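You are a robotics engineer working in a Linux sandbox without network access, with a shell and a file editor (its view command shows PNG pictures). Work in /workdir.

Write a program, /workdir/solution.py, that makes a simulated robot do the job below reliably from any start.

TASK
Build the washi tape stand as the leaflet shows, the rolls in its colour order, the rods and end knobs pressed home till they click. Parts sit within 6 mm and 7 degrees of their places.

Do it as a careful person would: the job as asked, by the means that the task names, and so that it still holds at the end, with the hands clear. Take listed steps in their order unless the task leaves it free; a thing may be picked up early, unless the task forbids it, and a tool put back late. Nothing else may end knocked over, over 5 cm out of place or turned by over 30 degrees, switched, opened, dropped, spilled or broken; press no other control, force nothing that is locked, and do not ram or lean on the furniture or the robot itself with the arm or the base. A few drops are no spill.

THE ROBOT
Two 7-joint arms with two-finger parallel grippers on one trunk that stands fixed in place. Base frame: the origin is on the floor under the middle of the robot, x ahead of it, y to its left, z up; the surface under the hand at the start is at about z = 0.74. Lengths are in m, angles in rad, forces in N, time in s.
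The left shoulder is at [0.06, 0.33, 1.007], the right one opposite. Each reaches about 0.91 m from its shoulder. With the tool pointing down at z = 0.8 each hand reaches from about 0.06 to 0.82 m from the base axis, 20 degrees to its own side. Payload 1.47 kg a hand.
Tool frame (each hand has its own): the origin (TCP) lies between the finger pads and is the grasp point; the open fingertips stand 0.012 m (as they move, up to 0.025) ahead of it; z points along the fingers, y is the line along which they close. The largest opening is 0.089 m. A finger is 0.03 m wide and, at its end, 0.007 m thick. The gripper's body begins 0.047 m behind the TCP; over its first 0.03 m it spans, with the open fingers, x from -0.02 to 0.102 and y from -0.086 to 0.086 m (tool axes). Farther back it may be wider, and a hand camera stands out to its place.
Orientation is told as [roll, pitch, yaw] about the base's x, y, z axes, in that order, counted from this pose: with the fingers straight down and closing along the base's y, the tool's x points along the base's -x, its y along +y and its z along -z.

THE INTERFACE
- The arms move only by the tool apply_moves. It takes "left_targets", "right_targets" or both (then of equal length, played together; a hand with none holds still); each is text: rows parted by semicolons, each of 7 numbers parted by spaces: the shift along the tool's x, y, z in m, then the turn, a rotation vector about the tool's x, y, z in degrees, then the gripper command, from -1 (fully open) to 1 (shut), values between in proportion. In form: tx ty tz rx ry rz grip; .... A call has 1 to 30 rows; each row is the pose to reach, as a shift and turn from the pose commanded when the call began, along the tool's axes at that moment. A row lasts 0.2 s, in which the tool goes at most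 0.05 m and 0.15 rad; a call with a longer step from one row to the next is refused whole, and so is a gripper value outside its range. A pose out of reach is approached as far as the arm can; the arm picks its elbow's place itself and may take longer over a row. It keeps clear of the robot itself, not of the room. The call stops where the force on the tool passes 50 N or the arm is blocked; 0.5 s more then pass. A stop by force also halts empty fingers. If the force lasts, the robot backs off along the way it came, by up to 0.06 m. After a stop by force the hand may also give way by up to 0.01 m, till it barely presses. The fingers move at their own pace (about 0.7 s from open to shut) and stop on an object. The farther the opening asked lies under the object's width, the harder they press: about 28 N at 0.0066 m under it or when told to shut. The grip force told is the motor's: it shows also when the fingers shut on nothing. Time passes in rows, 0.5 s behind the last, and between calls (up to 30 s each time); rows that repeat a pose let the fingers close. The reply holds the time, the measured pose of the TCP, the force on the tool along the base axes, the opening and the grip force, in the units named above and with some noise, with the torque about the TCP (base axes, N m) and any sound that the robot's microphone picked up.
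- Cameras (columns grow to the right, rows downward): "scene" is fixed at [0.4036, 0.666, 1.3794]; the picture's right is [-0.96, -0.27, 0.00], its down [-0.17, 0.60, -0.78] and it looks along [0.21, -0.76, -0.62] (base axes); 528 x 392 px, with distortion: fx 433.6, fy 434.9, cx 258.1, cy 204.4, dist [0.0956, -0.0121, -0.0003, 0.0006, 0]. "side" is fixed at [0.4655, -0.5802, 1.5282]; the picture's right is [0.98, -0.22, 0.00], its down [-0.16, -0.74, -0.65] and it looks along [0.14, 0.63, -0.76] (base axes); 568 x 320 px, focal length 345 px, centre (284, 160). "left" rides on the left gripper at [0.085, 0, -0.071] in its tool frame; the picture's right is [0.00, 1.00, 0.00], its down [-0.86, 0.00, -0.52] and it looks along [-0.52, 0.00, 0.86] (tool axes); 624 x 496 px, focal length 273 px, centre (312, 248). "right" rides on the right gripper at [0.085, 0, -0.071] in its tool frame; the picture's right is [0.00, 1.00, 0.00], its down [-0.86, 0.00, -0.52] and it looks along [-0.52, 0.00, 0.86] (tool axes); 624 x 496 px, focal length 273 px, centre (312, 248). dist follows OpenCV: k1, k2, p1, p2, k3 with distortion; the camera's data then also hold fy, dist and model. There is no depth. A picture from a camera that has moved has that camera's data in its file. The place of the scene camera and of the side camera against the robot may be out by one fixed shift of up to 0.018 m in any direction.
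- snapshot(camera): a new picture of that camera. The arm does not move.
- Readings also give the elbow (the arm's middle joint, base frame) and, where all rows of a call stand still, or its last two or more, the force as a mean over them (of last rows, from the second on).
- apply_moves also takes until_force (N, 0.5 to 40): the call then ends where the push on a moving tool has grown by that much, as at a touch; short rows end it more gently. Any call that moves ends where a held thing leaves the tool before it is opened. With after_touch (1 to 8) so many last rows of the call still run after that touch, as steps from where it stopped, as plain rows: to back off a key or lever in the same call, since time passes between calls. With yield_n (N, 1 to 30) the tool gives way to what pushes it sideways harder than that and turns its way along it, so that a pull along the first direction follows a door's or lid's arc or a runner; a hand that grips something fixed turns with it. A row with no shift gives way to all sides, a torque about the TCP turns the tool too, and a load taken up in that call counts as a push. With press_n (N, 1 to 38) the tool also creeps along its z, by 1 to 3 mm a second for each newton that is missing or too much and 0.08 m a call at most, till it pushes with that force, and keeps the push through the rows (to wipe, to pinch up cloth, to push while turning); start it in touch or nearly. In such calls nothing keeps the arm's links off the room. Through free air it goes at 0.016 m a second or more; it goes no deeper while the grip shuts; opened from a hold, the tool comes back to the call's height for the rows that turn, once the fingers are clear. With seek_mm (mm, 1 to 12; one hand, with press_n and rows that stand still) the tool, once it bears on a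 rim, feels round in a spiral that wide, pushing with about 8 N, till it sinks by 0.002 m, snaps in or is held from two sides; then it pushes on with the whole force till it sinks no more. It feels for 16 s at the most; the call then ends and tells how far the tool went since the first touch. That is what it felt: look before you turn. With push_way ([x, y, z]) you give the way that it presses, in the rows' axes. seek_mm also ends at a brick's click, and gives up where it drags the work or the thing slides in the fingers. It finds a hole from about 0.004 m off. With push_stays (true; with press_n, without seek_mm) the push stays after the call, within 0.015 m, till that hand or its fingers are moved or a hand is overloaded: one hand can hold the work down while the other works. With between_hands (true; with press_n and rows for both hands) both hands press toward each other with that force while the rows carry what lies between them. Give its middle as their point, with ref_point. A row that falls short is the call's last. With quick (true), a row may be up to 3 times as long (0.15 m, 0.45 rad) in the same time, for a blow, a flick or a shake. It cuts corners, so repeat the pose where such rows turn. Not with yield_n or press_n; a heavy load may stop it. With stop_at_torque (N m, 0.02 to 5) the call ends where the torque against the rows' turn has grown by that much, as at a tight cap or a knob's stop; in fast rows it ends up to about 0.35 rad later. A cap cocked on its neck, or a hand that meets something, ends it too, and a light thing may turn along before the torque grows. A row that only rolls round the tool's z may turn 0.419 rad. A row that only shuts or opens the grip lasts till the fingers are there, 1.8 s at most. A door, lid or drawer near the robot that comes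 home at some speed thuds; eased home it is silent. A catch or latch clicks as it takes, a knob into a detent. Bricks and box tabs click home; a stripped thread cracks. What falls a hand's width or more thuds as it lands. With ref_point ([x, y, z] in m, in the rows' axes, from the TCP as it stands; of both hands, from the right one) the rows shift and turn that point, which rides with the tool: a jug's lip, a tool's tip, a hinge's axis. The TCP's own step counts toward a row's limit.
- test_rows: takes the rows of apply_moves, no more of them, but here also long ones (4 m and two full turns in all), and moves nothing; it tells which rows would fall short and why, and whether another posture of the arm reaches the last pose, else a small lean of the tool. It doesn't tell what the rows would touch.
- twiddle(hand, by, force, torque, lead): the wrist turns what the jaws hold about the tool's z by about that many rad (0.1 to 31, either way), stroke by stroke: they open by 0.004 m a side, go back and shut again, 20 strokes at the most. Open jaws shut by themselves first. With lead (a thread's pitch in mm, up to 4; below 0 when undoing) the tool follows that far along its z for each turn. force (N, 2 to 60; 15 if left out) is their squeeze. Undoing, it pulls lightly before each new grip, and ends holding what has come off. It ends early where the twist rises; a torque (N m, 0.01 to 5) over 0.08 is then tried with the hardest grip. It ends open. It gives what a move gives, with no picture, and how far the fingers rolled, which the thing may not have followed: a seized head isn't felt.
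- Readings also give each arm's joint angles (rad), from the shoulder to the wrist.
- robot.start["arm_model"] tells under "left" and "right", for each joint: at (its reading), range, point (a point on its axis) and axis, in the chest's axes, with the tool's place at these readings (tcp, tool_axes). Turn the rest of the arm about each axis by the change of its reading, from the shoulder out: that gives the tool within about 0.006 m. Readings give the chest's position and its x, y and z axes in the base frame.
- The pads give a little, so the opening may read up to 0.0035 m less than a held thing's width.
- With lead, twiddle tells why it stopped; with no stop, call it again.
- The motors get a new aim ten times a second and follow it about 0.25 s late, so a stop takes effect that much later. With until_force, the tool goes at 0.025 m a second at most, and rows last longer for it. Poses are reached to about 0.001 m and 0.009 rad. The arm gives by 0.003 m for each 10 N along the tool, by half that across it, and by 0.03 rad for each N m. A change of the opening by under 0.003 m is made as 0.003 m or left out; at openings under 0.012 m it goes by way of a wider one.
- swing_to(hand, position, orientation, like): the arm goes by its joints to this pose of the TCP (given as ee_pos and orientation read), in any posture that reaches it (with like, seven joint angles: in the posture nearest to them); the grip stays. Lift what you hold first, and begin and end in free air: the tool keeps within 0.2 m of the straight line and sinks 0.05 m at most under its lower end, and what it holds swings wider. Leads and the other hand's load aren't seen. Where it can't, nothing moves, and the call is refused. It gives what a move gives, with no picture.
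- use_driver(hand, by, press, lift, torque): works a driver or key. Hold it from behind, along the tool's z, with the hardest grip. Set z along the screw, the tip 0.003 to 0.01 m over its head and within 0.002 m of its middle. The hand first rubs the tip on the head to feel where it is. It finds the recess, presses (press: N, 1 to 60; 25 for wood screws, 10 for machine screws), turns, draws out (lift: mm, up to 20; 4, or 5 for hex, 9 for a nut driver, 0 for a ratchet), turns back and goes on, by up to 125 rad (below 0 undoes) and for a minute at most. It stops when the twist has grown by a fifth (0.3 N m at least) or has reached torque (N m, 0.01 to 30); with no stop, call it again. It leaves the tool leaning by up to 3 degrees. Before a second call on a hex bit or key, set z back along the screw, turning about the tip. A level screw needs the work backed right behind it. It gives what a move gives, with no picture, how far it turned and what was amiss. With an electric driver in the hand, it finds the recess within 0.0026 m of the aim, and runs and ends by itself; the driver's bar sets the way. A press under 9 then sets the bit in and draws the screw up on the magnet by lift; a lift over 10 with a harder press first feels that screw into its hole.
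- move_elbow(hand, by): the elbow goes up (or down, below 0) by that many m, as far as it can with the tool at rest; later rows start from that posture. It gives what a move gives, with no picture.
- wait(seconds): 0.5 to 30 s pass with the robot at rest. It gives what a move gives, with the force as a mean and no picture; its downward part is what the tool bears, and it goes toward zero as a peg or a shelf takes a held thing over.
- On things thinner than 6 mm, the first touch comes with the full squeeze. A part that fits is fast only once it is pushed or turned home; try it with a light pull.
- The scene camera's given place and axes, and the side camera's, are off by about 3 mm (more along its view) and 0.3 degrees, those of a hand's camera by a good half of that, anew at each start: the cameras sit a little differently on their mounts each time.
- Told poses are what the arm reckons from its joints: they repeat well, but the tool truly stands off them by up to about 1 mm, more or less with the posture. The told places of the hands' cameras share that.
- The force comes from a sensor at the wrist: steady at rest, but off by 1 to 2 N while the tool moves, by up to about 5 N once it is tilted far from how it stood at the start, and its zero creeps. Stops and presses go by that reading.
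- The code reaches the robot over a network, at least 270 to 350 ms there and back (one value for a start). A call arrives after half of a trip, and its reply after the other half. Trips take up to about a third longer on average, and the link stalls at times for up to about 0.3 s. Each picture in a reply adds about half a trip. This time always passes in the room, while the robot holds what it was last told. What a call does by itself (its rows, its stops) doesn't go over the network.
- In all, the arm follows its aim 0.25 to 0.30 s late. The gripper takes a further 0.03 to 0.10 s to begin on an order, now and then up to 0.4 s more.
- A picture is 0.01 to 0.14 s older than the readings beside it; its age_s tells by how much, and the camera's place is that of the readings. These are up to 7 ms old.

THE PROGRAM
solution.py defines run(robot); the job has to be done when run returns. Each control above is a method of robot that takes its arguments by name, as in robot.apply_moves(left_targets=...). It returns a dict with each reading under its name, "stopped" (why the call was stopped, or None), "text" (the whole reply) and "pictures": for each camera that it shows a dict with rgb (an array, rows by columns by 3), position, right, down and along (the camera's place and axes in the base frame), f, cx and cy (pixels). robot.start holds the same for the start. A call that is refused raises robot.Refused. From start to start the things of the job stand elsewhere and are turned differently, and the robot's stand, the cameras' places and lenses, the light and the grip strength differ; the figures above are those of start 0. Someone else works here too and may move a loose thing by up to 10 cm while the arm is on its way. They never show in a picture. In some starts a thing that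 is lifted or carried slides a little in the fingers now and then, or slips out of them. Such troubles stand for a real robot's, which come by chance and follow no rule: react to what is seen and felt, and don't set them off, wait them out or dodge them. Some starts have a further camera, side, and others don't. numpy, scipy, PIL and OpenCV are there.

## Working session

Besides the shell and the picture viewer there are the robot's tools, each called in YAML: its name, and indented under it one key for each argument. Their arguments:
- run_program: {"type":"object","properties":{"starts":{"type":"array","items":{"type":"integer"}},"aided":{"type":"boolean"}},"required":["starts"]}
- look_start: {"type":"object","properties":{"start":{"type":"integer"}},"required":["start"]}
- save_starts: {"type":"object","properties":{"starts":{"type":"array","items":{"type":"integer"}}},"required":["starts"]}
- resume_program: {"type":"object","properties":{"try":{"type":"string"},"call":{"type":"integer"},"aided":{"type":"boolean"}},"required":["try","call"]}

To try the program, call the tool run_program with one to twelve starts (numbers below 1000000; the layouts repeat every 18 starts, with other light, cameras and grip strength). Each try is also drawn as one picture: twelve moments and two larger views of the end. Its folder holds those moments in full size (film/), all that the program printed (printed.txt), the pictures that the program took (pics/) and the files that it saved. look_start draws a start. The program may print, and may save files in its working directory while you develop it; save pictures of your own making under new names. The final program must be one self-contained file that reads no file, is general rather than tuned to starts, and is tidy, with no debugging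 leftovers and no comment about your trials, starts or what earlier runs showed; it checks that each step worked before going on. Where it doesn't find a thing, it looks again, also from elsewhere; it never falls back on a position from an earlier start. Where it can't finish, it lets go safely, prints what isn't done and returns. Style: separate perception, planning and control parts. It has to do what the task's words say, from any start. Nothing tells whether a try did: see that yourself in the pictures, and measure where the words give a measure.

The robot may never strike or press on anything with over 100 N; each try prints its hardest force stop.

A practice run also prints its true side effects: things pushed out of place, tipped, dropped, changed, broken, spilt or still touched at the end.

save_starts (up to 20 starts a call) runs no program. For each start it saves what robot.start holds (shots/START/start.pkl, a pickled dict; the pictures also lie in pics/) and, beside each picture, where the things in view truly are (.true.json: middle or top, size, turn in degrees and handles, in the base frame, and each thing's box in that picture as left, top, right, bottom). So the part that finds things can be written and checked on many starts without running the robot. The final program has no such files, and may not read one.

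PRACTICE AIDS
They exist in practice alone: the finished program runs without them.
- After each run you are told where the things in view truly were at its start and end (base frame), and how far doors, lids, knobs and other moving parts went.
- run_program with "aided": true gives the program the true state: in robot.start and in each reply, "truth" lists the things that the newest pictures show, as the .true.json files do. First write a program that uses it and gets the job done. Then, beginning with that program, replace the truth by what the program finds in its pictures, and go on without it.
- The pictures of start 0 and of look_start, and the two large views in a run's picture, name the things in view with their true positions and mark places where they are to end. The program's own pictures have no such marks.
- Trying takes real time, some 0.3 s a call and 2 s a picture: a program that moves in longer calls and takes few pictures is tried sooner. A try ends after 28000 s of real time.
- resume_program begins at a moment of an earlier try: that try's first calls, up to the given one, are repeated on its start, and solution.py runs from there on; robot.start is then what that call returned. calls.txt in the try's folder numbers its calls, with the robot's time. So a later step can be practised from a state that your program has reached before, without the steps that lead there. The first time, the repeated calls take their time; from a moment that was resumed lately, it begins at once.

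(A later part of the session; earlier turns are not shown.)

```bash
cd /workdir; wc -l src/*; cat src/a_geom.py src/b_parts.py
```

```text
   191 src/a_geom.py
   103 src/b_parts.py
    58 src/c_hand.py
    59 src/d_kin.py
   130 src/e_fit.py
   286 src/f_find.py
   235 src/g_scene.py
   514 src/h_plan.py
   344 src/i_control.py
   231 src/j_job.py
  2151 total
"""Builds the washi tape stand: the upright, two rods, nine rolls in colour order and two end knobs.

The file has four parts: models (geometry, the parts, the robot), perception, planning and control.
The job itself, which strings them together, comes last.
"""
import warnings
from contextlib import suppress
from copy import copy
from dataclasses import dataclass, replace
from functools import lru_cache
from itertools import product

import cv2
import numpy as np
from scipy.sparse.csgraph import dijkstra
from scipy.spatial import ConvexHull
from scipy.spatial.transform import Rotation

# ======================================================================================
# Models: geometry
# ======================================================================================

MM = 0.001
DEG = np.pi / 180
EX, EY, EZ = np.eye(3)
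TOOL_DOWN = np.diag([-1.0, 1.0, -1.0])
HANDS = ("left", "right")


def other(hand):
    return HANDS[1 - HANDS.index(hand)]


def norm(v):
    return np.linalg.norm(v, axis=-1)


def unit(v):
    v = np.asarray(v, float)
    return v / np.maximum(norm(v), 1e-12)[..., None]


def rot(vector):
    return Rotation.from_rotvec(vector).as_matrix()


def rotvec(matrix):
    return Rotation.from_matrix(matrix).as_rotvec()


def pose(position=(0, 0, 0), axes=np.eye(3)):
    T = np.eye(4)
    T[:3, :3], T[:3, 3] = axes, position
    return T


def inverse(T):
    return pose(-T[:3, :3].T @ T[:3, 3], T[:3, :3].T)


def apply(T, points):
    return np.asarray(points, float) @ T[:3, :3].T + T[:3, 3]


def shifted(T, shift):
    return pose(T[:3, 3] + shift, T[:3, :3])


def spin(angle):
    """The pose that is only a turn about z."""
    return pose(axes=rot(angle * EZ))


def axes_from(z, x):
    """Right-handed axes with the given z and an x as near as possible to the given one."""
    z = unit(z)
    x = unit(np.asarray(x, float) - z * (z @ x))
    return np.column_stack([x, np.cross(z, x), z])


def heading(angle):
    return np.array([np.cos(angle), np.sin(angle), 0.0])


def angle_between(a, b):
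    return np.arctan2(norm(np.cross(a, b)), np.dot(a, b))


def turn_between(a, b):
    """The smallest rotation that takes direction a to direction b."""
    return rot(unit(np.cross(a, b)) * angle_between(a, b))


def blend(A, B, share):
    return pose(A[:3, 3] + share * (B[:3, 3] - A[:3, 3]),
                A[:3, :3] @ rot(share * rotvec(A[:3, :3].T @ B[:3, :3])))


def gap(A, B):
    """Distance and angle between two poses."""
    return norm(A[:3, 3] - B[:3, 3]), norm(rotvec(A[:3, :3].T @ B[:3, :3]))


def circle(radius, z=0.0, count=40):
    angles = np.arange(count) * 2 * np.pi / count
    return np.column_stack([radius * np.cos(angles), radius * np.sin(angles), np.full(count, z)])


def grid(xs, ys, zs):
    return np.stack(np.meshgrid(xs, ys, zs, indexing="ij"), -1).reshape(-1, 3).astype(float)


def rectangle(xs, ys, z):
    return grid(xs, ys, [z])[[0, 1, 3, 2]]


def loop(points):
    """The segments (n x 2 x 3) of a closed line."""
    return np.stack([points, np.roll(points, -1, 0)], 1)


def struts(lower, upper):
    return np.stack([lower, upper], 1)


class Solid:
    """A convex body. A smooth one shows its outline wherever the line of sight grazes it."""

    def __init__(self, corners, smooth=False):
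        hull = ConvexHull(corners)
        self.corners, self.smooth = hull.points[hull.vertices], smooth
        planes = np.unique(hull.equations.round(7), axis=0)
        self.normals, self.offsets = planes[:, :3], planes[:, 3]
        self.centre = (self.corners.max(0) + self.corners.min(0)) / 2
        self.radius = norm(self.corners - self.centre).max()

    def distance(self, points):
        """How far the points lie outside; a little too small off corners, negative inside."""
        return (points @ self.normals.T + self.offsets).max(-1)

    def hides(self, eye, points, grow):
        slope = (points - eye) @ self.normals.T
        crossing = (grow - self.normals @ eye - self.offsets) / np.where(slope == 0, 1e-12, slope)
        return np.where(slope < 0, crossing, 0).max(1) < np.where(slope >= 0, crossing, 1).min(1)


def block(xs, ys, zs):
    return Solid(grid(xs, ys, zs) * MM)


def turned(*profile, count=40):
    """A body of revolution about z from (radius, z) pairs in mm."""
    return Solid(np.vstack([circle(r, z, count) for r, z in profile]) * MM, smooth=True)


class Shape:
    """Solids, the creases and colour borders on them, points that show their colour, and points on brass (all mm)."""

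    def __init__(self, solids, lines=(), skin=(), brass=(), margin=0.0):
        self.solids, self.margin = solids, margin * MM
        self.skin, self.brass = (np.reshape(points, (-1, 3)) * MM for points in (skin, brass))
        pieces = [np.zeros((0, 2, 3))]
        for a, b in (segment for line in lines for segment in line):
            stops = np.linspace(a, b, int(norm(b - a) / 20) + 2) * MM
            pieces.append(struts(stops[:-1], stops[1:]))
        self.lines = np.vstack(pieces)
        self.corners = np.vstack([solid.corners for solid in solids])
        self.centre = (self.corners.max(0) + self.corners.min(0)) / 2
        self.radius = norm(self.corners - self.centre).max()


@dataclass(eq=False)
class Thing:
    name: str
    shape: Shape
    pose: np.ndarray

    @property
    def centre(self):
        return apply(self.pose, self.shape.centre)

    def at(self, T):
        return Thing(self.name, self.shape, T)


def joined(things):
    """One shape made of several things."""
    return Shape([Solid(apply(thing.pose, solid.corners), solid.smooth) for thing in things for solid in thing.shape.solids],
                 [apply(thing.pose, thing.shape.lines) / MM for thing in things])


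# ======================================================================================
# Models: the kit (sizes in mm)
# ======================================================================================

TABLE_Z = 0.74
BOARD_Z = TABLE_Z + 9 * MM
BOARD_HALF = np.array([0.15, 0.33])
LONG_ORDER = ("red", "orange", "yellow", "green", "blue", "purple")
SHORT_ORDER = ("pink", "teal", "black")
ROD_LENGTH = {"long rod": 92.5, "short rod": 47.5}
HOLE_HEIGHT = {"long rod": 60.0, "short rod": 125.0}
ROD_RADIUS, TENON, PIN = 12.0, 12.0, 8.0
ROLL_RADIUS, BORE, ROLL_WIDTH = 22.0, 12.6, 15.0
KNOB_RADIUS, KNOB_HEIGHT, UPRIGHT_WIDTH = 16.8, 16.0, 50.0
SLOT_PLACE, SLOT_DEPTH, BASE_HEIGHT = 48.0, 24.0, 31.0
HOLDER_HEIGHT, POCKETS = 15.5, (-30.0, 30.0)
KNOBS = ("first knob", "second knob")
ROLLS_ON = {"long rod": LONG_ORDER, "short rod": SHORT_ORDER}


def rolls_before(name):
    """The rolls that go on to the same rod ahead of this one."""
    return next((order[:order.index(name)] for order in ROLLS_ON.values() if name in order), ())


def turned_round(rod):
    """A rod in the same place, end for end."""
    return rod.at(rod.pose @ pose(ROD_LENGTH[rod.name] * MM * EZ, rot(np.pi * EX)))


def on_edge(radius, middle):
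    """The pose over a spot of a disc that stands on its rim; `middle` is where along its z it is half way."""
    return pose((-middle * MM, 0, radius * MM), axes_from(EX, -EZ))


def box_lines(xs, ys, zs):
    lower, upper = rectangle(xs, ys, zs[0]), rectangle(xs, ys, zs[1])
    return [loop(lower), loop(upper), struts(lower, upper)]


def roll_shape():
    """Origin in the middle, z along the axis."""
    faces = (-ROLL_WIDTH / 2, ROLL_WIDTH / 2)
    return Shape([turned(*[(ROLL_RADIUS, z) for z in faces])],
                 [loop(circle(r, z)) for r in (ROLL_RADIUS, 14.4, BORE) for z in faces],
                 [circle(18, z, 24) for z in faces])


def rod_shape(length):
    """Origin at the shoulder, z from the tenon to the brass pin."""
    end = length + PIN
    solids = [turned((ROD_RADIUS, 0), (ROD_RADIUS, length - 2.5), (ROD_RADIUS - 2.5, length)),
              turned((5.8, -TENON), (6.8, 1 - TENON), (6.8, 2)),
              turned((4.9, length - 2), (4.9, end - 1), (3.9, end))]
    lines = [circle(ROD_RADIUS, 0), circle(ROD_RADIUS, length - 2.5), circle(4.9, length)]
    return Shape(solids, map(loop, lines), [circle(ROD_RADIUS, z, 10) for z in np.linspace(5, length - 7, 6)],
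                 [circle(r, length + z, 10) for r, z in ((4.9, 2.5), (4.9, 5), (2, PIN))])


def knob_shape():
    """Origin in the middle of the face with the hole, z toward the dome."""
    profile = [(KNOB_RADIUS - 1, 0), (KNOB_RADIUS, 1), (KNOB_RADIUS, 13.5), (14.9, 15.75), (11, KNOB_HEIGHT)]
    return Shape([turned(*profile)], skin=[circle(r, z, 12) for r, z in ((4, KNOB_HEIGHT), (11, KNOB_HEIGHT), (KNOB_RADIUS, 6))])


def upright_shape():
    """Origin in the middle of the tapered foot, z up its length; the holes open toward -y."""
    arc = np.linspace(0, np.pi / 2, 7)
    side = np.vstack([(23.2, 0), (25, 3), np.column_stack([13 + 12 * np.cos(arc), 142.8 + 12 * np.sin(arc)])])
    x, z = np.vstack([side, side[::-1] * (-1, 1)]).T
    faces = [np.column_stack([x, y * np.where(z > 0, 8, 6.2), z]) for y in (-1, 1)]
    inner, middle, outer = ([circle(r)[:, [0, 2, 1]] + (0, -8, level) for level in HOLE_HEIGHT.values()] for r in (7.1, 8.1, 9.2))
    return Shape([Solid(np.vstack(faces) * MM, smooth=True)], map(loop, faces + inner + outer),
                 grid((-17, 17), (-8, 8), np.linspace(12, 138, 10)), middle)


def base_shape():
    """Origin in the middle of the underside; the slot lies toward +y."""
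    sizes = (-50, 50), (-80, 80), (0, BASE_HEIGHT)
    slot = rectangle((-25.3, 25.3), (SLOT_PLACE - 8.25, SLOT_PLACE + 8.25), BASE_HEIGHT)
    return Shape([block(*sizes)], box_lines(*sizes) + [loop(slot)],
                 grid(np.linspace(-40, 40, 5), (-70, -45, -20, 5, 28, 69), [BASE_HEIGHT]))


def holder_shape():
    """The block on the board in which a rod may stand."""
    sizes = (-20, 20), (-55, 55), (0, HOLDER_HEIGHT)
    return Shape([block(*sizes)], box_lines(*sizes), grid((-14, 14), np.linspace(-45, 45, 7), [HOLDER_HEIGHT]))


def leaflet_shape():
    """The leaning sheet and its prop; origin under the middle of its lower edge."""
    sheet = np.array([(0, -210, 1), (0, 210, 1), (138, 210, 264), (138, -210, 264)], float)
    return Shape([Solid(np.vstack([sheet, grid((2, 193), (-210, 210), [0])]) * MM)], [loop(sheet)], margin=2)


ROLL, KNOB, UPRIGHT, BASE = roll_shape(), knob_shape(), upright_shape(), base_shape()
RODS = {name: rod_shape(length) for name, length in ROD_LENGTH.items()}
BOARD = Shape([block((-150, 150), (-330, 330), (-9, 0))], [loop(rectangle((-150, 150), (-330, 330), 0))])
TABLE = Shape([block((-600, 1500), (-1200, 1200), (-50, 0))])
CLUTTER = Shape([block((-250, 600), (side * 465, side * 1000), (-9, 110)) for side in (-1, 1)])
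```

```bash
cd /workdir; cat src/c_hand.py src/d_kin.py
```

```text
# ======================================================================================
# Models: the robot (sizes in mm)
# ======================================================================================

WIDEST = 0.0888


def fingertip_z(opening):
    """How far ahead of the TCP the fingers end: they swing forward as they close."""
    return (np.sqrt(55 ** 2 - (opening / MM / 2 - 8.94) ** 2) - 30.04) * MM


def finger_outline():
    """The straight edges of the open fingers that stand free against the room in the hand's own camera."""
    inner, lines = WIDEST / MM / 2, []
    for s in (-1, 1):
        lines += [[(-14.4, s * inner, -20), (-14.4, s * inner, 6)],
                  [(-9, s * inner, 10.95), (10, s * inner, 10.95)],
                  [(15, s * (inner + 2.8), 10.75), (15, s * (inner + 6.2), 10.75)],
                  [(15, s * (inner + 7.5), 9), (15, s * (inner + 7.5), -3)],
                  [(15, s * (inner + 8.4), -9), (15, s * (inner + 8.4), -25)]]
    return Shape([block((-20, 26), (-52, 52), (-100, -60))], [np.array(lines)])


def slab(xs, *outline):
    """The convex body with the given (y, z) outline, between two values of x."""
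    return Solid(np.array([(x, y, z) for x in xs for y, z in outline], float) * MM)


def palm_solids():
    camera = [(x, y, z) for x, z in ((72, -74), (99, -59), (113, -81), (86, -96)) for y in (-14, 14)]
    stalk = [(x, y, z) for x, z in ((30, -112), (74, -78), (86, -94), (36, -128)) for y in (-12, 12)]
    body = np.vstack([grid((-20, 26), (-52, 52), [-47]), grid((-37, 37), (-52, 52), (-110, -150))])
    return [Solid(body * MM), block((-57, -30), (-18, 18), (-114, -78)), Solid(np.array(stalk) * MM),
            Solid(np.array(camera) * MM), turned((50, -150), (55, -160), (45, -185), (42, -292), count=10)]


PALM = palm_solids()


def hand_shape(opening, whole=True):
    """The gripper in the tool frame; without `whole`, only what its own camera can see of it."""
    return hand_at(int(round(max(opening, 0) / MM)), whole)


@lru_cache(maxsize=None)
def hand_at(opening, whole):
    inner, tip, solids = opening / 2, fingertip_z(opening * MM) / MM, []
    for s in (-1, 1):
        pad = [(0, 0), (7.5, 0), (9, -20), (10, -38), (0, -38)]
        shank = [(2, -36), (18, -34), (34, -56), (30, -68), (8, -52)]
        knuckle = [(20, -56), (47, -66), (44, -86)]
        for xs, outline in (((-15, 15), pad), ((-15, 15), shank), ((-8, 8), knuckle)):
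            corners = [(s * (inner + y), tip + z) for y, z in outline]
            solids.append(slab(xs, *corners, *[(s * 40, -110), (s * 56, -110)] * (outline is knuckle)))
    return Shape(solids + (PALM if whole else PALM[:1]))


class Arm:
    """Forward and inverse kinematics of one arm, for many postures at once."""

    def __init__(self, start, hand):
        model = start["arm_model"][hand]
        chest = pose(start["chest position"], np.array(start["chest axes"]).T)
        self.rest = np.array(model["at"])
        self.low, self.high = np.array(model["range"]).T
        self.points = apply(chest, model["point"])
        self.axes = unit(np.array(model["axis"]) @ chest[:3, :3].T)
        axes = np.array(model["tool_axes"])
        self.tool = chest @ pose(model["tcp"], axes_from(axes[2], axes[0]))
        self.cross = np.array([np.cross(np.eye(3), a) for a in self.axes])

    def forward(self, q):
        """Tool poses, joint points and joint axes for the postures q (n x 7)."""
        q = np.atleast_2d(q)
        R, t = np.tile(np.eye(3), (len(q), 1, 1)), np.zeros((len(q), 3))
        points, axes = np.empty((2, len(q), 7, 3))
        for j, K in enumerate(self.cross):
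            points[:, j], axes[:, j] = R @ self.points[j] + t, R @ self.axes[j]
            angle = (q[:, j] - self.rest[j])[:, None, None]
            R = R @ (np.eye(3) + np.sin(angle) * K + (1 - np.cos(angle)) * (K @ K))
            t = points[:, j] - R @ self.points[j]
        T = np.tile(np.eye(4), (len(q), 1, 1))
        T[:, :3, :3], T[:, :3, 3] = R @ self.tool[:3, :3], R @ self.tool[:3, 3] + t
        return T, points, axes

    @staticmethod
    def jacobian(T, points, axes):
        linear = np.cross(axes, T[:, None, :3, 3] - points)
        return np.concatenate([linear, 0.25 * axes], 2).transpose(0, 2, 1)

    def solve(self, targets, seeds, rounds=40, margin=0.08):
        """Postures near the seeds that reach the targets, and which of them do."""
        q = np.array(np.atleast_2d(seeds), float)
        targets = np.broadcast_to(targets, (len(q), 4, 4))
        for step in range(rounds + 1):
            T, points, axes = self.forward(q)
            turn = Rotation.from_matrix(targets[:, :3, :3] @ T[:, :3, :3].transpose(0, 2, 1)).as_rotvec()
            error = np.concatenate([targets[:, :3, 3] - T[:, :3, 3], 0.25 * turn], 1)
            size = np.linalg.norm(error, axis=1)
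            if step == rounds or size.max() < 2e-5:
                return q, size < 3e-4
            J = self.jacobian(T, points, axes)
            damping = (1e-5 + 0.03 * size ** 2)[:, None, None] * np.eye(6)
            dq = (J.transpose(0, 2, 1) @ np.linalg.solve(J @ J.transpose(0, 2, 1) + damping, error[..., None]))[..., 0]
            q += dq / np.maximum(1, np.abs(dq).max(1, keepdims=True) / 0.5)
            q[:, ::2] = (q[:, ::2] + np.pi) % (2 * np.pi) - np.pi
            q = np.clip(q, self.low + margin, self.high - margin)

    def agility(self, q):
        """The smallest singular value of the Jacobian: near zero, the arm cannot move freely."""
        return np.linalg.svd(self.jacobian(*self.forward(q)), compute_uv=False)[:, -1]

    def room(self, q):
        """How far the tightest joint is from its end."""
        return np.minimum(q - self.low, self.high - q).min(-1)
```

```bash
cd /workdir; cat src/h_plan.py
```

```text
# ======================================================================================
# Planning: grasps and seats
# ======================================================================================

@dataclass
class Grasp:
    """The tool's pose in a part's frame, and the part's width there."""
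    tool: np.ndarray
    width: float
    cost: float


def corner_grasp(corner, side, z, x, width, cost):
    """The grasp in which the fingertips' corner on the given side (-1 or 1; 0: their middle) lies at a point (mm)."""
    axes = axes_from(z, x)
    reach = fingertip_z(width * MM) * axes[:, 2] + side * 15 * MM * axes[:, 0]
    return Grasp(pose(np.array(corner) * MM - reach, axes), width * MM, cost)


def disc_grasps(foot, radius):
    """From above at 45 degrees: turned over, the hand then looks along the part's axis and stays above the base."""
    return [corner_grasp((0, 0, foot + lift), -1, (1, 0, -1), EZ, 2 * radius, cost) for lift, cost in ((1.8, 0), (4.5, 1))]


def rod_grasps(leans, stations, camera=1):
    """Across the rod; the hand leans toward the pin, and the camera is on the side of the pin unless told otherwise."""
    return [corner_grasp((-10, 0, station + 12 * np.sign(lean)), camera * np.sign(lean),
                         (-np.cos(lean * DEG), 0, -np.sin(lean * DEG)), camera * EZ, 2 * ROD_RADIUS,
                         abs(lean) / 100 + rank / 6) for lean in leans for rank, station in enumerate(stations)]


def end_grasps(length):
    """A short rod by its two ends, for which the hand may lean far away from what is beside it."""
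    ways = ((9, 0, 0), (6.5, 9, 0), (4, 12, 0), (5, 6, -13), (5, 6, 13))
    return [corner_grasp((-depth, side * aside, (length + PIN - TENON) / 2), 0, -EX, camera * rot(skew * DEG * EX) @ EY,
                         TENON + length + PIN, 0.5 + (aside + abs(skew)) / 15)
            for depth, aside, skew in ways for side in ((-1, 1) if aside else (0,)) for camera in (-1, 1)]


def upright_grasps(ways, face=1):
    """Across the width, from the face with the holes or the other; best with the camera toward the foot."""
    return [corner_grasp((0, 6 * face, station), camera * np.sign(lean), (0, face * np.cos(lean * DEG), -np.sin(lean * DEG)),
                         camera * EZ, UPRIGHT_WIDTH, cost + abs(station - 85) / 80)
            for lean, camera, cost in ways for station in (65, 85, 105, 125)]


def all_round(stations):
    return [grasp for camera in (-1, 1) for grasp in rod_grasps((0, -20, 20, -40, 40), stations, camera)]


# The grasps in which parts can be set into the stand, and further ones that serve to move them about.
GRASPS = {ROLL: disc_grasps(-ROLL_WIDTH / 2, ROLL_RADIUS), KNOB: disc_grasps(0, KNOB_RADIUS),
          UPRIGHT: upright_grasps(((45, -1, 0.0), (30, -1, 0.3), (15, -1, 0.8), (0, 1, 1.5), (12, 1, 1.7))),
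          RODS["long rod"]: rod_grasps((0, 15, 28), (50, 66, 36)), RODS["short rod"]: rod_grasps((0, 15, 28), (26, 31))}
SPARE_GRASPS = {ROLL: [corner_grasp((0, 0, 2 - ROLL_WIDTH / 2), 0, -EZ, EX, 2 * ROLL_RADIUS, 0)],
                KNOB: [corner_grasp((0, 0, 2), 0, -EZ, EX, 2 * KNOB_RADIUS, 0)],
                UPRIGHT: upright_grasps([(lean, camera, 0) for lean in (0, -30) for camera in (-1, 1)]),
                RODS["long rod"]: all_round((46, 26, 66)),
                RODS["short rod"]: all_round((24, 14, 34)) + end_grasps(ROD_LENGTH["short rod"])}
# A part that lies the wrong way up is turned over in two goes, between which it rests like this.
TURNING_RESTS = {KNOB: on_edge(KNOB_RADIUS, KNOB_HEIGHT / 2), UPRIGHT: pose()}
FINGERTIPS = corner_grasp((0, 0, 0), -1, (1, 0, -1), EZ, 0, 0)


def equal_poses(thing):
    """The poses that a part may be said to have without moving, as it is round, each with a cost."""
    T = thing.pose
    if thing.shape is UPRIGHT:
        return [(T, 0.0)]
    if thing.shape is ROLL and T[2, 2] < 0:
        T = T @ pose(axes=rot(np.pi * EX))
    if abs(T[2, 2]) < 0.7:
        T = pose(T[:3, 3], axes_from(T[:3, 2], EZ))
        return [(T @ spin(angle * DEG), abs(angle) / 40) for angle in range(-60, 61, 15)]
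    return [(T @ spin(angle), 0.0) for angle in np.arange(24) * 15 * DEG]


def most_like(thing, T):
    """Of the poses that the part may be said to have, the one nearest to T."""
    if thing.shape is UPRIGHT:
        return thing.pose
    axis = thing.pose[:3, 2] * (np.sign(thing.pose[:3, 2] @ T[:3, 2]) if thing.shape is ROLL else 1)
    return pose(thing.pose[:3, 3], axes_from(axis, T[:3, 0]))


@dataclass
class Seat:
    """Where a part goes: its pose in the frame of the part that takes it. It goes in along its own -z.

    It meets its host `depth` short of home, and has a sure hold once it is in by `hold`.
    `level` is the height at which the upright has to be held meanwhile.
    """
    part: str
    host: str
    place: np.ndarray
    depth: float
    hold: float
    level: float = None
    snaps: bool = False

    @property
    def nose(self):
        """Where along its z the part's leading end is."""
        return KINDS[self.part].shape.corners[:, 2].min()


def seats():
    """The leaflet's steps in their order."""
    steps = [Seat("upright", "base", pose((0, SLOT_PLACE * MM, (BASE_HEIGHT - SLOT_DEPTH) * MM)), SLOT_DEPTH * MM, 20 * MM)]
    for rod, height in HOLE_HEIGHT.items():
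        steps.append(Seat(rod, "upright", pose((0, -8 * MM, height * MM), axes_from(-EY, EZ)), TENON * MM, 5 * MM, height * MM, True))
    for rod, colours in ROLLS_ON.items():
        for colour in colours:
            depth = ROLL_WIDTH + (1.5 if colour == colours[-1] else 9)
            place = pose((0, 0, (ROD_LENGTH[rod] - depth + ROLL_WIDTH / 2) * MM)) @ spin(np.pi)
            steps.append(Seat(colour, rod, place, depth * MM, 13 * MM))
    for knob, rod in zip(KNOBS, ("short rod", "long rod")):
        place = pose((0, 0, ROD_LENGTH[rod] * MM)) @ spin(np.pi)
        steps.append(Seat(knob, rod, place, PIN * MM, 3 * MM, HOLE_HEIGHT[rod] * MM, True))
    return steps


# ======================================================================================
# Planning: room to move
# ======================================================================================

FAR = 40 * MM
# The robot itself keeps its arms farther from each other than their size calls for.
LINK_RADIUS, OTHER_LINK_RADIUS, SHOULDER_RADIUS, OTHER_SHOULDER_RADIUS = 0.058, 0.1, 0.085, 0.128


@dataclass
class ArmState:
    posture: np.ndarray
    opening: float
    load: Thing = None


@lru_cache(maxsize=None)
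def hull_points(shape):
    """Points all over a shape, closer together on its small solids."""
    points = []
    for solid in shape.solids:
        spacing = np.clip(solid.radius / 4.5, 5 * MM, 16 * MM)
        spread = [solid.corners]
        for triangle in solid.corners[ConvexHull(solid.corners).simplices]:
            n = int(np.ceil(norm(triangle - np.roll(triangle, 1, 0)).max() / spacing))
            spread.append(np.array([(i, j, n - i - j) for i in range(n + 1) for j in range(n + 1 - i)]) @ triangle / n)
        spread = np.vstack(spread)
        keep = np.unique(np.round(spread / spacing), axis=0, return_index=True)[1]
        points += [spread[keep]] + [solid.corners] * (not solid.smooth)
    return np.vstack(points)


def tool_points(opening, load=None):
    points = hull_points(hand_shape(opening))
    return points if load is None else np.vstack([points, apply(load.pose, hull_points(load.shape))])


def link_balls(points, axes):
    """Centres of balls that cover an arm from the middle of the upper arm to the wrist."""
    balls = [points[:, 1] + share * (points[:, 2] - points[:, 1]) for share in (0.65, 0.82, 1.0)]
    balls += [points[:, 3] + side * axes[:, 3] for side in (-0.02, 0.02)]
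    forearm = axes[:, 4] * np.sign((axes[:, 4] * (points[:, 3] - points[:, 4])).sum(1, keepdims=True))
    balls += [points[:, 4] + back * forearm for back in np.arange(1, 7) * 0.05]
    balls += [points[:, 5] + side * axes[:, 5] for side in (-0.025, 0.025)]
    return np.stack(balls, 1)


def is_natural(q):
    """Which postures have the elbow up, before the shoulder, and not folded tight."""
    return (q[:, 1] > -0.9) & (q[:, 1] < 1.4) & (np.abs(q[:, 2]) < 1.2) & (q[:, 3] < 2.8)


class Space:
    """What an arm has to keep clear of. It may come as near as it likes to the things named as harmless."""

    def __init__(self, things, balls, harmless=()):
        self.balls, self.solids = balls, []
        for thing in things:
            for solid in thing.shape.solids:
                corners = apply(thing.pose, solid.corners)
                self.solids.append((inverse(thing.pose), solid, corners.min(0), corners.max(0),
                                    thing.shape.margin, thing.name in harmless))

    def clearance(self, points, radius=0.0):
        """The least distance, up to FAR, for each set of points (n x m x 3)."""
        least, reach = np.full(len(points), FAR), FAR + radius
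        lowest, highest = points.min(1) - reach, points.max(1) + reach
        for back, solid, low, high, margin, harmless in self.solids:
            sets = np.flatnonzero((highest > low).all(1) & (lowest < high).all(1))
            beyond = np.maximum(np.maximum(low - points[sets], points[sets] - high), 0)
            row, column = np.nonzero(beyond.max(2, initial=0) < reach)
            distance = solid.distance(apply(back, points[sets[row], column]))
            distance = np.where(distance > 0, np.maximum(distance, norm(beyond[row, column])), distance)
            distance -= radius + margin
            np.minimum.at(least, sets[row], np.where(harmless & (distance > 0.5 * MM), FAR, distance))
        for centre, size in self.balls:
            sets = np.flatnonzero((highest + size > centre).all(1) & (lowest - size < centre).all(1))
            least[sets] = np.minimum(least[sets], norm(points[sets] - centre).min(1, initial=1) - size - radius)
        return least

    def tool_clearance(self, poses, points):
        poses = np.reshape(poses, (-1, 4, 4))
        return np.concatenate([self.clearance(points @ part[:, :3, :3].transpose(0, 2, 1) + part[:, None, :3, 3])
                               for part in np.array_split(poses, len(poses) // 200 + 1)])


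@dataclass
class Option:
    """Poses that the tool is to pass in straight lines; the arm swings to the first."""
    cost: float
    poses: list
    note: object = None
    posture: np.ndarray = None


class Planner:
    def __init__(self, start, scene):
        self.arms, self.scene = {hand: Arm(start, hand) for hand in HANDS}, scene
        self.random, self.refused = np.random.default_rng(0), {hand: [] for hand in HANDS}

    def space(self, hand, partner, ignore=(), harmless=()):
        """The room as one arm finds it while the other arm is in the given state."""
        tool, points, axes = self.arms[other(hand)].forward(partner.posture)
        things = [thing for name, thing in self.scene.things.items() if name not in ignore]
        things.append(Thing("hand", hand_shape(partner.opening), tool[0]))
        if partner.load is not None:
            things.append(partner.load.at(tool[0] @ partner.load.pose))
        things += [Thing("table", TABLE, pose((0, 0, TABLE_Z))), Thing("clutter", CLUTTER, self.scene["board"].pose)]
        balls = [(centre, OTHER_LINK_RADIUS) for centre in link_balls(points, axes)[0]]
        for side, size in ((hand, SHOULDER_RADIUS), (other(hand), OTHER_SHOULDER_RADIUS)):
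            balls += [(self.arms[side].points[0] - down * EZ, size) for down in (0.02, 0.1, 0.18)]
        return Space(things, balls, (*harmless, "clutter"))

    def is_allowed(self, hand, postures, leeway):
        """Which postures differ by more than the leeway from all those to which the robot would not swing."""
        return (np.abs(postures[:, None] - np.reshape(self.refused[hand], (-1, 7))).max(2) > leeway).all(1)

    def link_clearance(self, hand, postures, space):
        return space.clearance(link_balls(*self.arms[hand].forward(postures)[1:]), LINK_RADIUS)

    def choose(self, hand, options, space, points, now, least=2.0 * MM):
        """The cheapest option that is clear and within easy reach, with the posture to begin it in; or None."""
        if not options:
            return None
        poses = np.array([option.poses for option in options])
        clear = space.tool_clearance(poses, points).reshape(len(options), -1).min(1)
        costs = np.array([option.cost for option in options]) + 12 * MM / (np.maximum(clear - least, 0) + abs(least))
        near = norm(poses[:, :, :3, 3] - 0.247 * poses[:, :, :3, 2] - self.arms[hand].points[0]).max(1) < 0.72
        order = [index for index in np.argsort(costs) if clear[index] > least and near[index]]
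        best = None
        for first in range(0, len(order), 30):
            batch = np.array(order[first:first + 30])
            if best is not None and costs[batch[0]] + 0.5 > best.cost:
                break
            postures, efforts = self.postures(hand, poses[batch], space, now)
            k = (costs[batch] + efforts).argmin()
            if costs[batch[k]] + efforts[k] < (np.inf if best is None else best.cost):
                best = replace(options[batch[k]], cost=costs[batch[k]] + efforts[k], posture=postures[k])
        return best

    def postures(self, hand, paths, space, now, tries=14):
        """For each path of poses, the easiest posture to begin it in and its effort (infinite where there is none)."""
        arm, paths = self.arms[hand], np.repeat(paths, tries, 0)
        seeds = self.random.uniform((-0.6, -0.7, -0.7, 1.0, -1.8, 0.2, -3), (0.6, 0.7, 0.7, 2.6, 1.8, 1.8, 3), (len(paths), 7))
        reach = paths[:, 0, :3, 3] - arm.points[0]
        seeds[:, 0] += np.arctan2(reach[:, 1], reach[:, 0])
        seeds[::tries] = now
        first, good = arm.solve(paths[:, 0], seeds)
        effort = 0.04 * np.abs(first - now).sum(1) + 0.25 * np.abs(first[:, 2]) + 0.08 * np.abs(first[:, 4])
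        strain, q = np.zeros(len(paths)), first
        for step in range(paths.shape[1]):
            before, (q, reached) = q, arm.solve(paths[:, step], q, rounds=12)
            agility, room, clear = arm.agility(q), arm.room(q), self.link_clearance(hand, q, space)
            good &= reached & (np.abs(q - before).max(1) < 0.9) & (agility > 0.035) & (room > 0.15) & (clear > 12 * MM)
            good &= is_natural(q) & self.is_allowed(hand, q, 0.35)
            strain = np.maximum(strain, 0.08 / np.maximum(agility, 0.01) + 2 * np.maximum(0.5 - room, 0) + 1 - clear / FAR)
        effort = np.where(good, effort + strain, np.inf).reshape(-1, tries)
        return first.reshape(-1, tries, 7)[np.arange(len(effort)), effort.argmin(1)], effort.min(1)

    def route(self, hand, start, goal, space, points):
        """Postures to swing through, the goal last, so that all keeps clear; or None."""
        arm = self.arms[hand]

        def measure(postures):
            tools = arm.forward(postures)[0]
            return tools[:, :3, 3], np.minimum(space.tool_clearance(tools, points), self.link_clearance(hand, postures, space))

        ends, at_ends = measure(np.array([start, goal]))

        def is_clear(postures):
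            places, clear = measure(postures)
            wanted = np.minimum((at_ends - 2 * MM + 0.1 * norm(places[:, None] - ends)).min(1), 28 * MM)
            return (clear >= wanted) & (self.is_allowed(hand, postures, 0.2) | (np.abs(postures - start).max(1) < 0.1))

        def is_open(a, b):
            return is_clear(np.linspace(a, b, int(np.abs(a - b) @ (35, 35, 25, 25, 15, 15, 7)) + 3)).all()

        if is_open(start, goal):
            return self.swings(hand, start, goal)
        for spread in (0.15, 0.4, 0.7):
            vias = self.detours(hand, start, goal, spread)
            nodes = np.vstack([start, goal, vias[is_clear(vias)]])
            lengths, checked = norm((nodes[:, None] - nodes) * (2, 2, 1.5, 1.5, 1, 1, 0.5)) + 0.4, set()
            for _ in range(120):
                previous, path = dijkstra(lengths, indices=0, return_predecessors=True)[1], [1]
                if previous[1] < 0:
                    break
                while path[0] != 0:
                    path.insert(0, previous[path[0]])
                for a, b in zip(path, path[1:]):
                    if (a, b) not in checked and not is_open(nodes[a], nodes[b]):
                        lengths[a, b] = lengths[b, a] = 0
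                        break
                    checked.add((a, b))
                else:
                    return [q for a, b in zip(path, path[1:]) for q in self.swings(hand, nodes[a], nodes[b])]
        return None

    def detours(self, hand, start, goal, spread, count=50):
        """Postures above and beside the direct way."""
        arm = self.arms[hand]
        shares = np.concatenate([np.repeat([0, 1], 6), self.random.random(count)])[:, None]
        seeds = start + shares * (goal - start)
        seeds[12:] += spread * self.random.normal(size=(count, 7))
        targets = arm.forward(seeds)[0]
        targets[:, :3, 3] += self.random.uniform((-0.06, -0.04, 0.02), (0.02, 0.04, 0.1 + 0.2 * spread), (len(seeds), 3))
        postures, reached = arm.solve(targets, seeds, margin=0.2)
        return postures[reached & is_natural(postures) & (arm.agility(postures) > 0.03)]

    def swings(self, hand, a, b):
        """The way from posture a to b in pieces along which the tool stays near a straight line."""
        places = self.arms[hand].forward(np.linspace(a, b, 15))[0][:, :3, 3]
        bulge = norm(places - np.linspace(places[0], places[-1], 15)).max()
        sag = min(places[0, 2], places[-1, 2]) - places[:, 2].min()
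        if bulge < 0.1 and sag < 0.025 and np.abs(a - b)[:6].max() < 1.5 and abs(a[6] - b[6]) < 2.6:
            return [b]
        return self.swings(hand, a, (a + b) / 2) + self.swings(hand, (a + b) / 2, b)


# ======================================================================================
# Planning: manoeuvres
# ======================================================================================

STANDOFF, RELEASE, HOLD_OPENING = 0.07, 0.012, 0.07
SUPPORTS = ("board", "table", "holder")
# How much wider than a part the fingers come in, and how near they may come to other things.
ROOMY, NARROW, BRUSHING = (14 * MM, 2 * MM), (6 * MM, 2 * MM), (5 * MM, -2 * MM)


def backed(tool, distance):
    return shifted(tool, -distance * tool[:3, 2])


def pick_path(tool):
    return [backed(tool, back) for back in (STANDOFF, 0.045, 0.025, 0.01, 0)] + [shifted(tool, up * EZ) for up in (0.02, 0.06)]


def seat_path(seat, goal, load):
    """From the pose that shows both the part and its seat, to the seat, and away again."""
    tool, out = goal @ inverse(load), goal[:3, 2]
    clear = shifted(tool, (seat.depth + 18 * MM) * out)
    lookout = shifted(clear, {"base": 0.012, "upright": 0.012}.get(seat.host, 0.036) * EZ)
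    return [lookout, clear, shifted(tool, seat.depth * out), tool, backed(tool, 0.02), backed(tool, STANDOFF)]


def push_path(thing, turn):
    """From the pose that shows the part's outer end, to that end."""
    out = thing.pose[:3, 2]
    end = pose(apply(thing.pose, thing.shape.corners[:, 2].max() * EZ), axes_from(out, -EZ))
    tool = end @ spin(turn) @ FINGERTIPS.tool
    return [shifted(tool, 0.03 * out + 0.025 * EZ), shifted(tool, 0.02 * out), tool]


def hold_pose(upright, level, tilt):
    """The left hand's grip across the upright from behind, at the height of a hole, with the camera below."""
    axes = axes_from((0, -np.cos(tilt), -np.sin(tilt)), -EZ)
    return upright @ pose((level - 2 * MM) * EZ - 11 * MM * axes[:, 2], axes)


class Manoeuvres:
    """Chooses how a hand is to look, pick, lay down, hold or seat. `states` gives each arm's present state."""

    def __init__(self, planner, states):
        self.planner, self.scene, self.states = planner, planner.scene, states

    def after(self, steps):
        """The manoeuvres of the scene as it will be once the steps are done."""
        planner = copy(self.planner)
        planner.scene = self.scene.copy()
        for seat in steps:
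            planner.scene.mount(seat)
        return Manoeuvres(planner, self.states)

    def choose(self, hand, options, openings, partner=None, load=None, ignore=(), harmless=(), least=2.0 * MM):
        space = self.planner.space(hand, partner or self.states(other(hand)), ignore, harmless)
        points = np.vstack([tool_points(opening, load) for opening in openings])
        return self.planner.choose(hand, options, space, points, self.states(hand).posture, least)

    def rest(self, hand):
        """Out of the other hand's way, high on its own side."""
        side, state = (1 if hand == "left" else -1), self.states(hand)
        options = [Option(y / 4, [pose((x, side * y, 1.08), axes_from(-EZ, heading(angle)))])
                   for x in (0.3, 0.36) for y in (0.56, 0.62) for angle in np.arange(8) * np.pi / 4]
        return self.choose(hand, options, [state.opening], load=state.load, least=25 * MM)

    def look(self, hand, point, bearing=0.0, distance=0.3):
        """The camera on a point, from above and looking about along the bearing."""
        mount, options = self.scene.cameras[hand].mount, []
        for slant, veer, roll, extra in product((22, 8, 36), (0, -30, 30, -60, 60), (0, 180, 90, -90), (0, 0.06)):
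            along = np.sin(slant * DEG) * heading(bearing + veer * DEG) - np.cos(slant * DEG) * EZ
            axes = axes_from(along, heading(bearing + (veer + roll + 90) * DEG))
            camera = pose(point - (distance + extra) * along, axes)
            options.append(Option(abs(slant - 22) / 30 + abs(veer) / 60 + 8 * extra, [camera @ inverse(mount)]))
        return self.choose(hand, options, [WIDEST], least=25 * MM)

    def inspect(self, seat):
        """The right hand's camera on a part in its seat, from before the stand and a little above."""
        mount, stand, options = self.scene.cameras["right"].mount, self.scene["base"].pose[:3, :3], []
        for dip, veer, distance in product((30, 45), (15, -15, 30, -30), (0.18, 0.22)):
            along = stand @ (np.cos(dip * DEG) * heading((90 + veer) * DEG) - np.sin(dip * DEG) * EZ)
            camera = pose(self.scene[seat.part].centre - distance * along, axes_from(along, np.cross(EZ, along)))
            options.append(Option(dip / 30 + abs(veer) / 30 + 10 * distance, [camera @ inverse(mount)]))
        return self.choose("right", options, [self.states("right").opening], least=10 * MM)

    def pick(self, hand, thing, grasps, partner=None, fits=(ROOMY, NARROW)):
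        """A way to take the thing; its note is (the thing's pose as grasped, the grasp, the opening to come in with)."""
        for spare, least in fits:
            plans = []
            for width in sorted({grasp.width for grasp in grasps}):
                options = [Option(cost + grasp.cost, pick_path(T @ grasp.tool), (T, grasp, width + spare))
                           for T, cost in equal_poses(thing) for grasp in grasps if grasp.width == width]
                plans.append(self.choose(hand, options, (width + spare, width), partner, None, [thing.name], SUPPORTS, least))
            if any(plans):
                return min(filter(None, plans), key=lambda plan: plan.cost)
        return None

    def clearance(self, hand, poses, opening, name):
        """How near the open hand comes to anything but the named part."""
        return self.planner.space(hand, self.states(other(hand)), [name]).tool_clearance(poses, tool_points(opening)).min()

    def hold(self, level):
        """The left hand on the upright; the note is the hand's tilt."""
        upright = self.scene["upright"].pose
        options = [Option(abs(tilt - 45) / 30, [backed(hold_pose(upright, level, tilt * DEG), back) for back in (STANDOFF, 0.03, 0)],
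                          tilt * DEG) for tilt in (45, 35, 55, 65)]
        return self.choose("left", options, (HOLD_OPENING, UPRIGHT_WIDTH * MM), self.parked("right"), ignore=["upright"],
                           harmless=self.scene.mounted)

    def holding(self, level):
        """The state that the left arm will have while it holds the upright, or None."""
        plan = self.hold(level)
        return plan and ArmState(self.planner.arms["left"].solve(plan.poses[-1], plan.posture)[0][0], UPRIGHT_WIDTH * MM)

    def parked(self, hand):
        """A state in which the arm is in nobody's way."""
        return ArmState(np.array([1.2 if hand == "left" else -1.2, -0.3, 0, 1.5, 0, 1.2, 0]), WIDEST)

    def seat(self, seat, load, width, partner):
        """A way to set the held part into its seat; the note is its turn about its own axis."""
        place = self.scene[seat.host].pose @ seat.place
        turns = (0,) if seat.host == "base" else (0, -12, 12, -24, 24, -36, 36)
        options = [Option(abs(turn) / 40, seat_path(seat, place @ spin(turn * DEG), load), turn * DEG) for turn in turns]
        return self.choose("right", options, (width, width + RELEASE), partner, ignore=(seat.part, *rolls_before(seat.part)),
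                           harmless=(*self.scene.mounted, "hand"))

    def seatable(self, seat, partner):
        """The grasps in which the part can be seated, with the cost of that added to their own."""
        plans = [(grasp, self.seat(seat, inverse(grasp.tool), grasp.width, partner)) for grasp in GRASPS[KINDS[seat.part].shape]]
        return [replace(grasp, cost=grasp.cost + plan.cost) for grasp, plan in plans if plan is not None]

    def push(self, name):
        """A way to bring the shut fingertips to the outer end of a part on the stand; the note is their turn about it."""
        options = [Option(abs(turn) / 40, push_path(self.scene[name], turn * DEG), turn * DEG) for turn in (0, -15, 15, -30, 30)]
        return self.choose("right", options, [0.0], ignore=[name], harmless=(*self.scene.mounted, "hand"))

    def free_spots(self, name):
        """Places on the board with room all round, away from the stand's rods, those nearest the right arm first."""
        board, stand = self.scene["board"], inverse(self.scene["base"].pose)
        spots = apply(board.pose, grid(np.arange(-0.11, 0.111, 0.02), np.arange(-0.28, 0.281, 0.02), [0]))
        room = np.min([solid.distance(apply(inverse(thing.pose), spots + 10 * MM * EZ))
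                       for thing in self.scene.apart_from(name) for solid in thing.shape.solids], 0)
        room -= norm(apply(KINDS[name].stances[0].rest, KINDS[name].shape.corners)[:, :2]).max()
        local = apply(stand, spots)
        costs = 0.02 / np.clip(room, 1e-4, 0.05) + 2 * norm(spots - (0.4, -0.15, BOARD_Z)) + 1.0 * (np.abs(local[:, 0]) < 0.09)
        chosen = []
        for index in np.argsort(costs):
            if room[index] > 8 * MM and all(norm(spots[index] - spot) > 0.035 for spot, _ in chosen):
                chosen.append((spots[index], costs[index]))
        return chosen[:16]

    def lay_down(self, hand, load, width, wanted):
        """A way to lay the held part on a free spot, if possible one where it is as wanted; the note is its pose there."""
        rest = KINDS[load.name].stances[0].rest
        if (rest @ inverse(load.pose))[2, 2] > -0.3:
            rest = TURNING_RESTS.get(load.shape, rest)
        hand_points = np.vstack([tool_points(width), tool_points(width + RELEASE)])
        height = max(1 * MM, 1.2 * MM - apply(rest @ inverse(load.pose), hand_points)[:, 2].min())
        options, first = [], None
        for (spot, cost), angle in product(self.free_spots(load.name), np.arange(12) * 30 * DEG):
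            T = pose(spot + height * EZ) @ spin(angle) @ rest
            options.append(Option(cost, pick_path(T @ inverse(load.pose))[::-1], T))
        for _ in range(14):
            plan = self.choose(hand, options, (width, width + RELEASE), ignore=[load.name], harmless=SUPPORTS)
            first = first or plan
            if plan is None or wanted(load.at(plan.note)):
                return plan or first
            laid = load.at(plan.note)
            options = [option for option in options if angle_between(option.note[:3, 2], laid.pose[:3, 2]) > 40 * DEG
                       or norm(load.at(option.note).centre - laid.centre) > 0.06]
        return first
```

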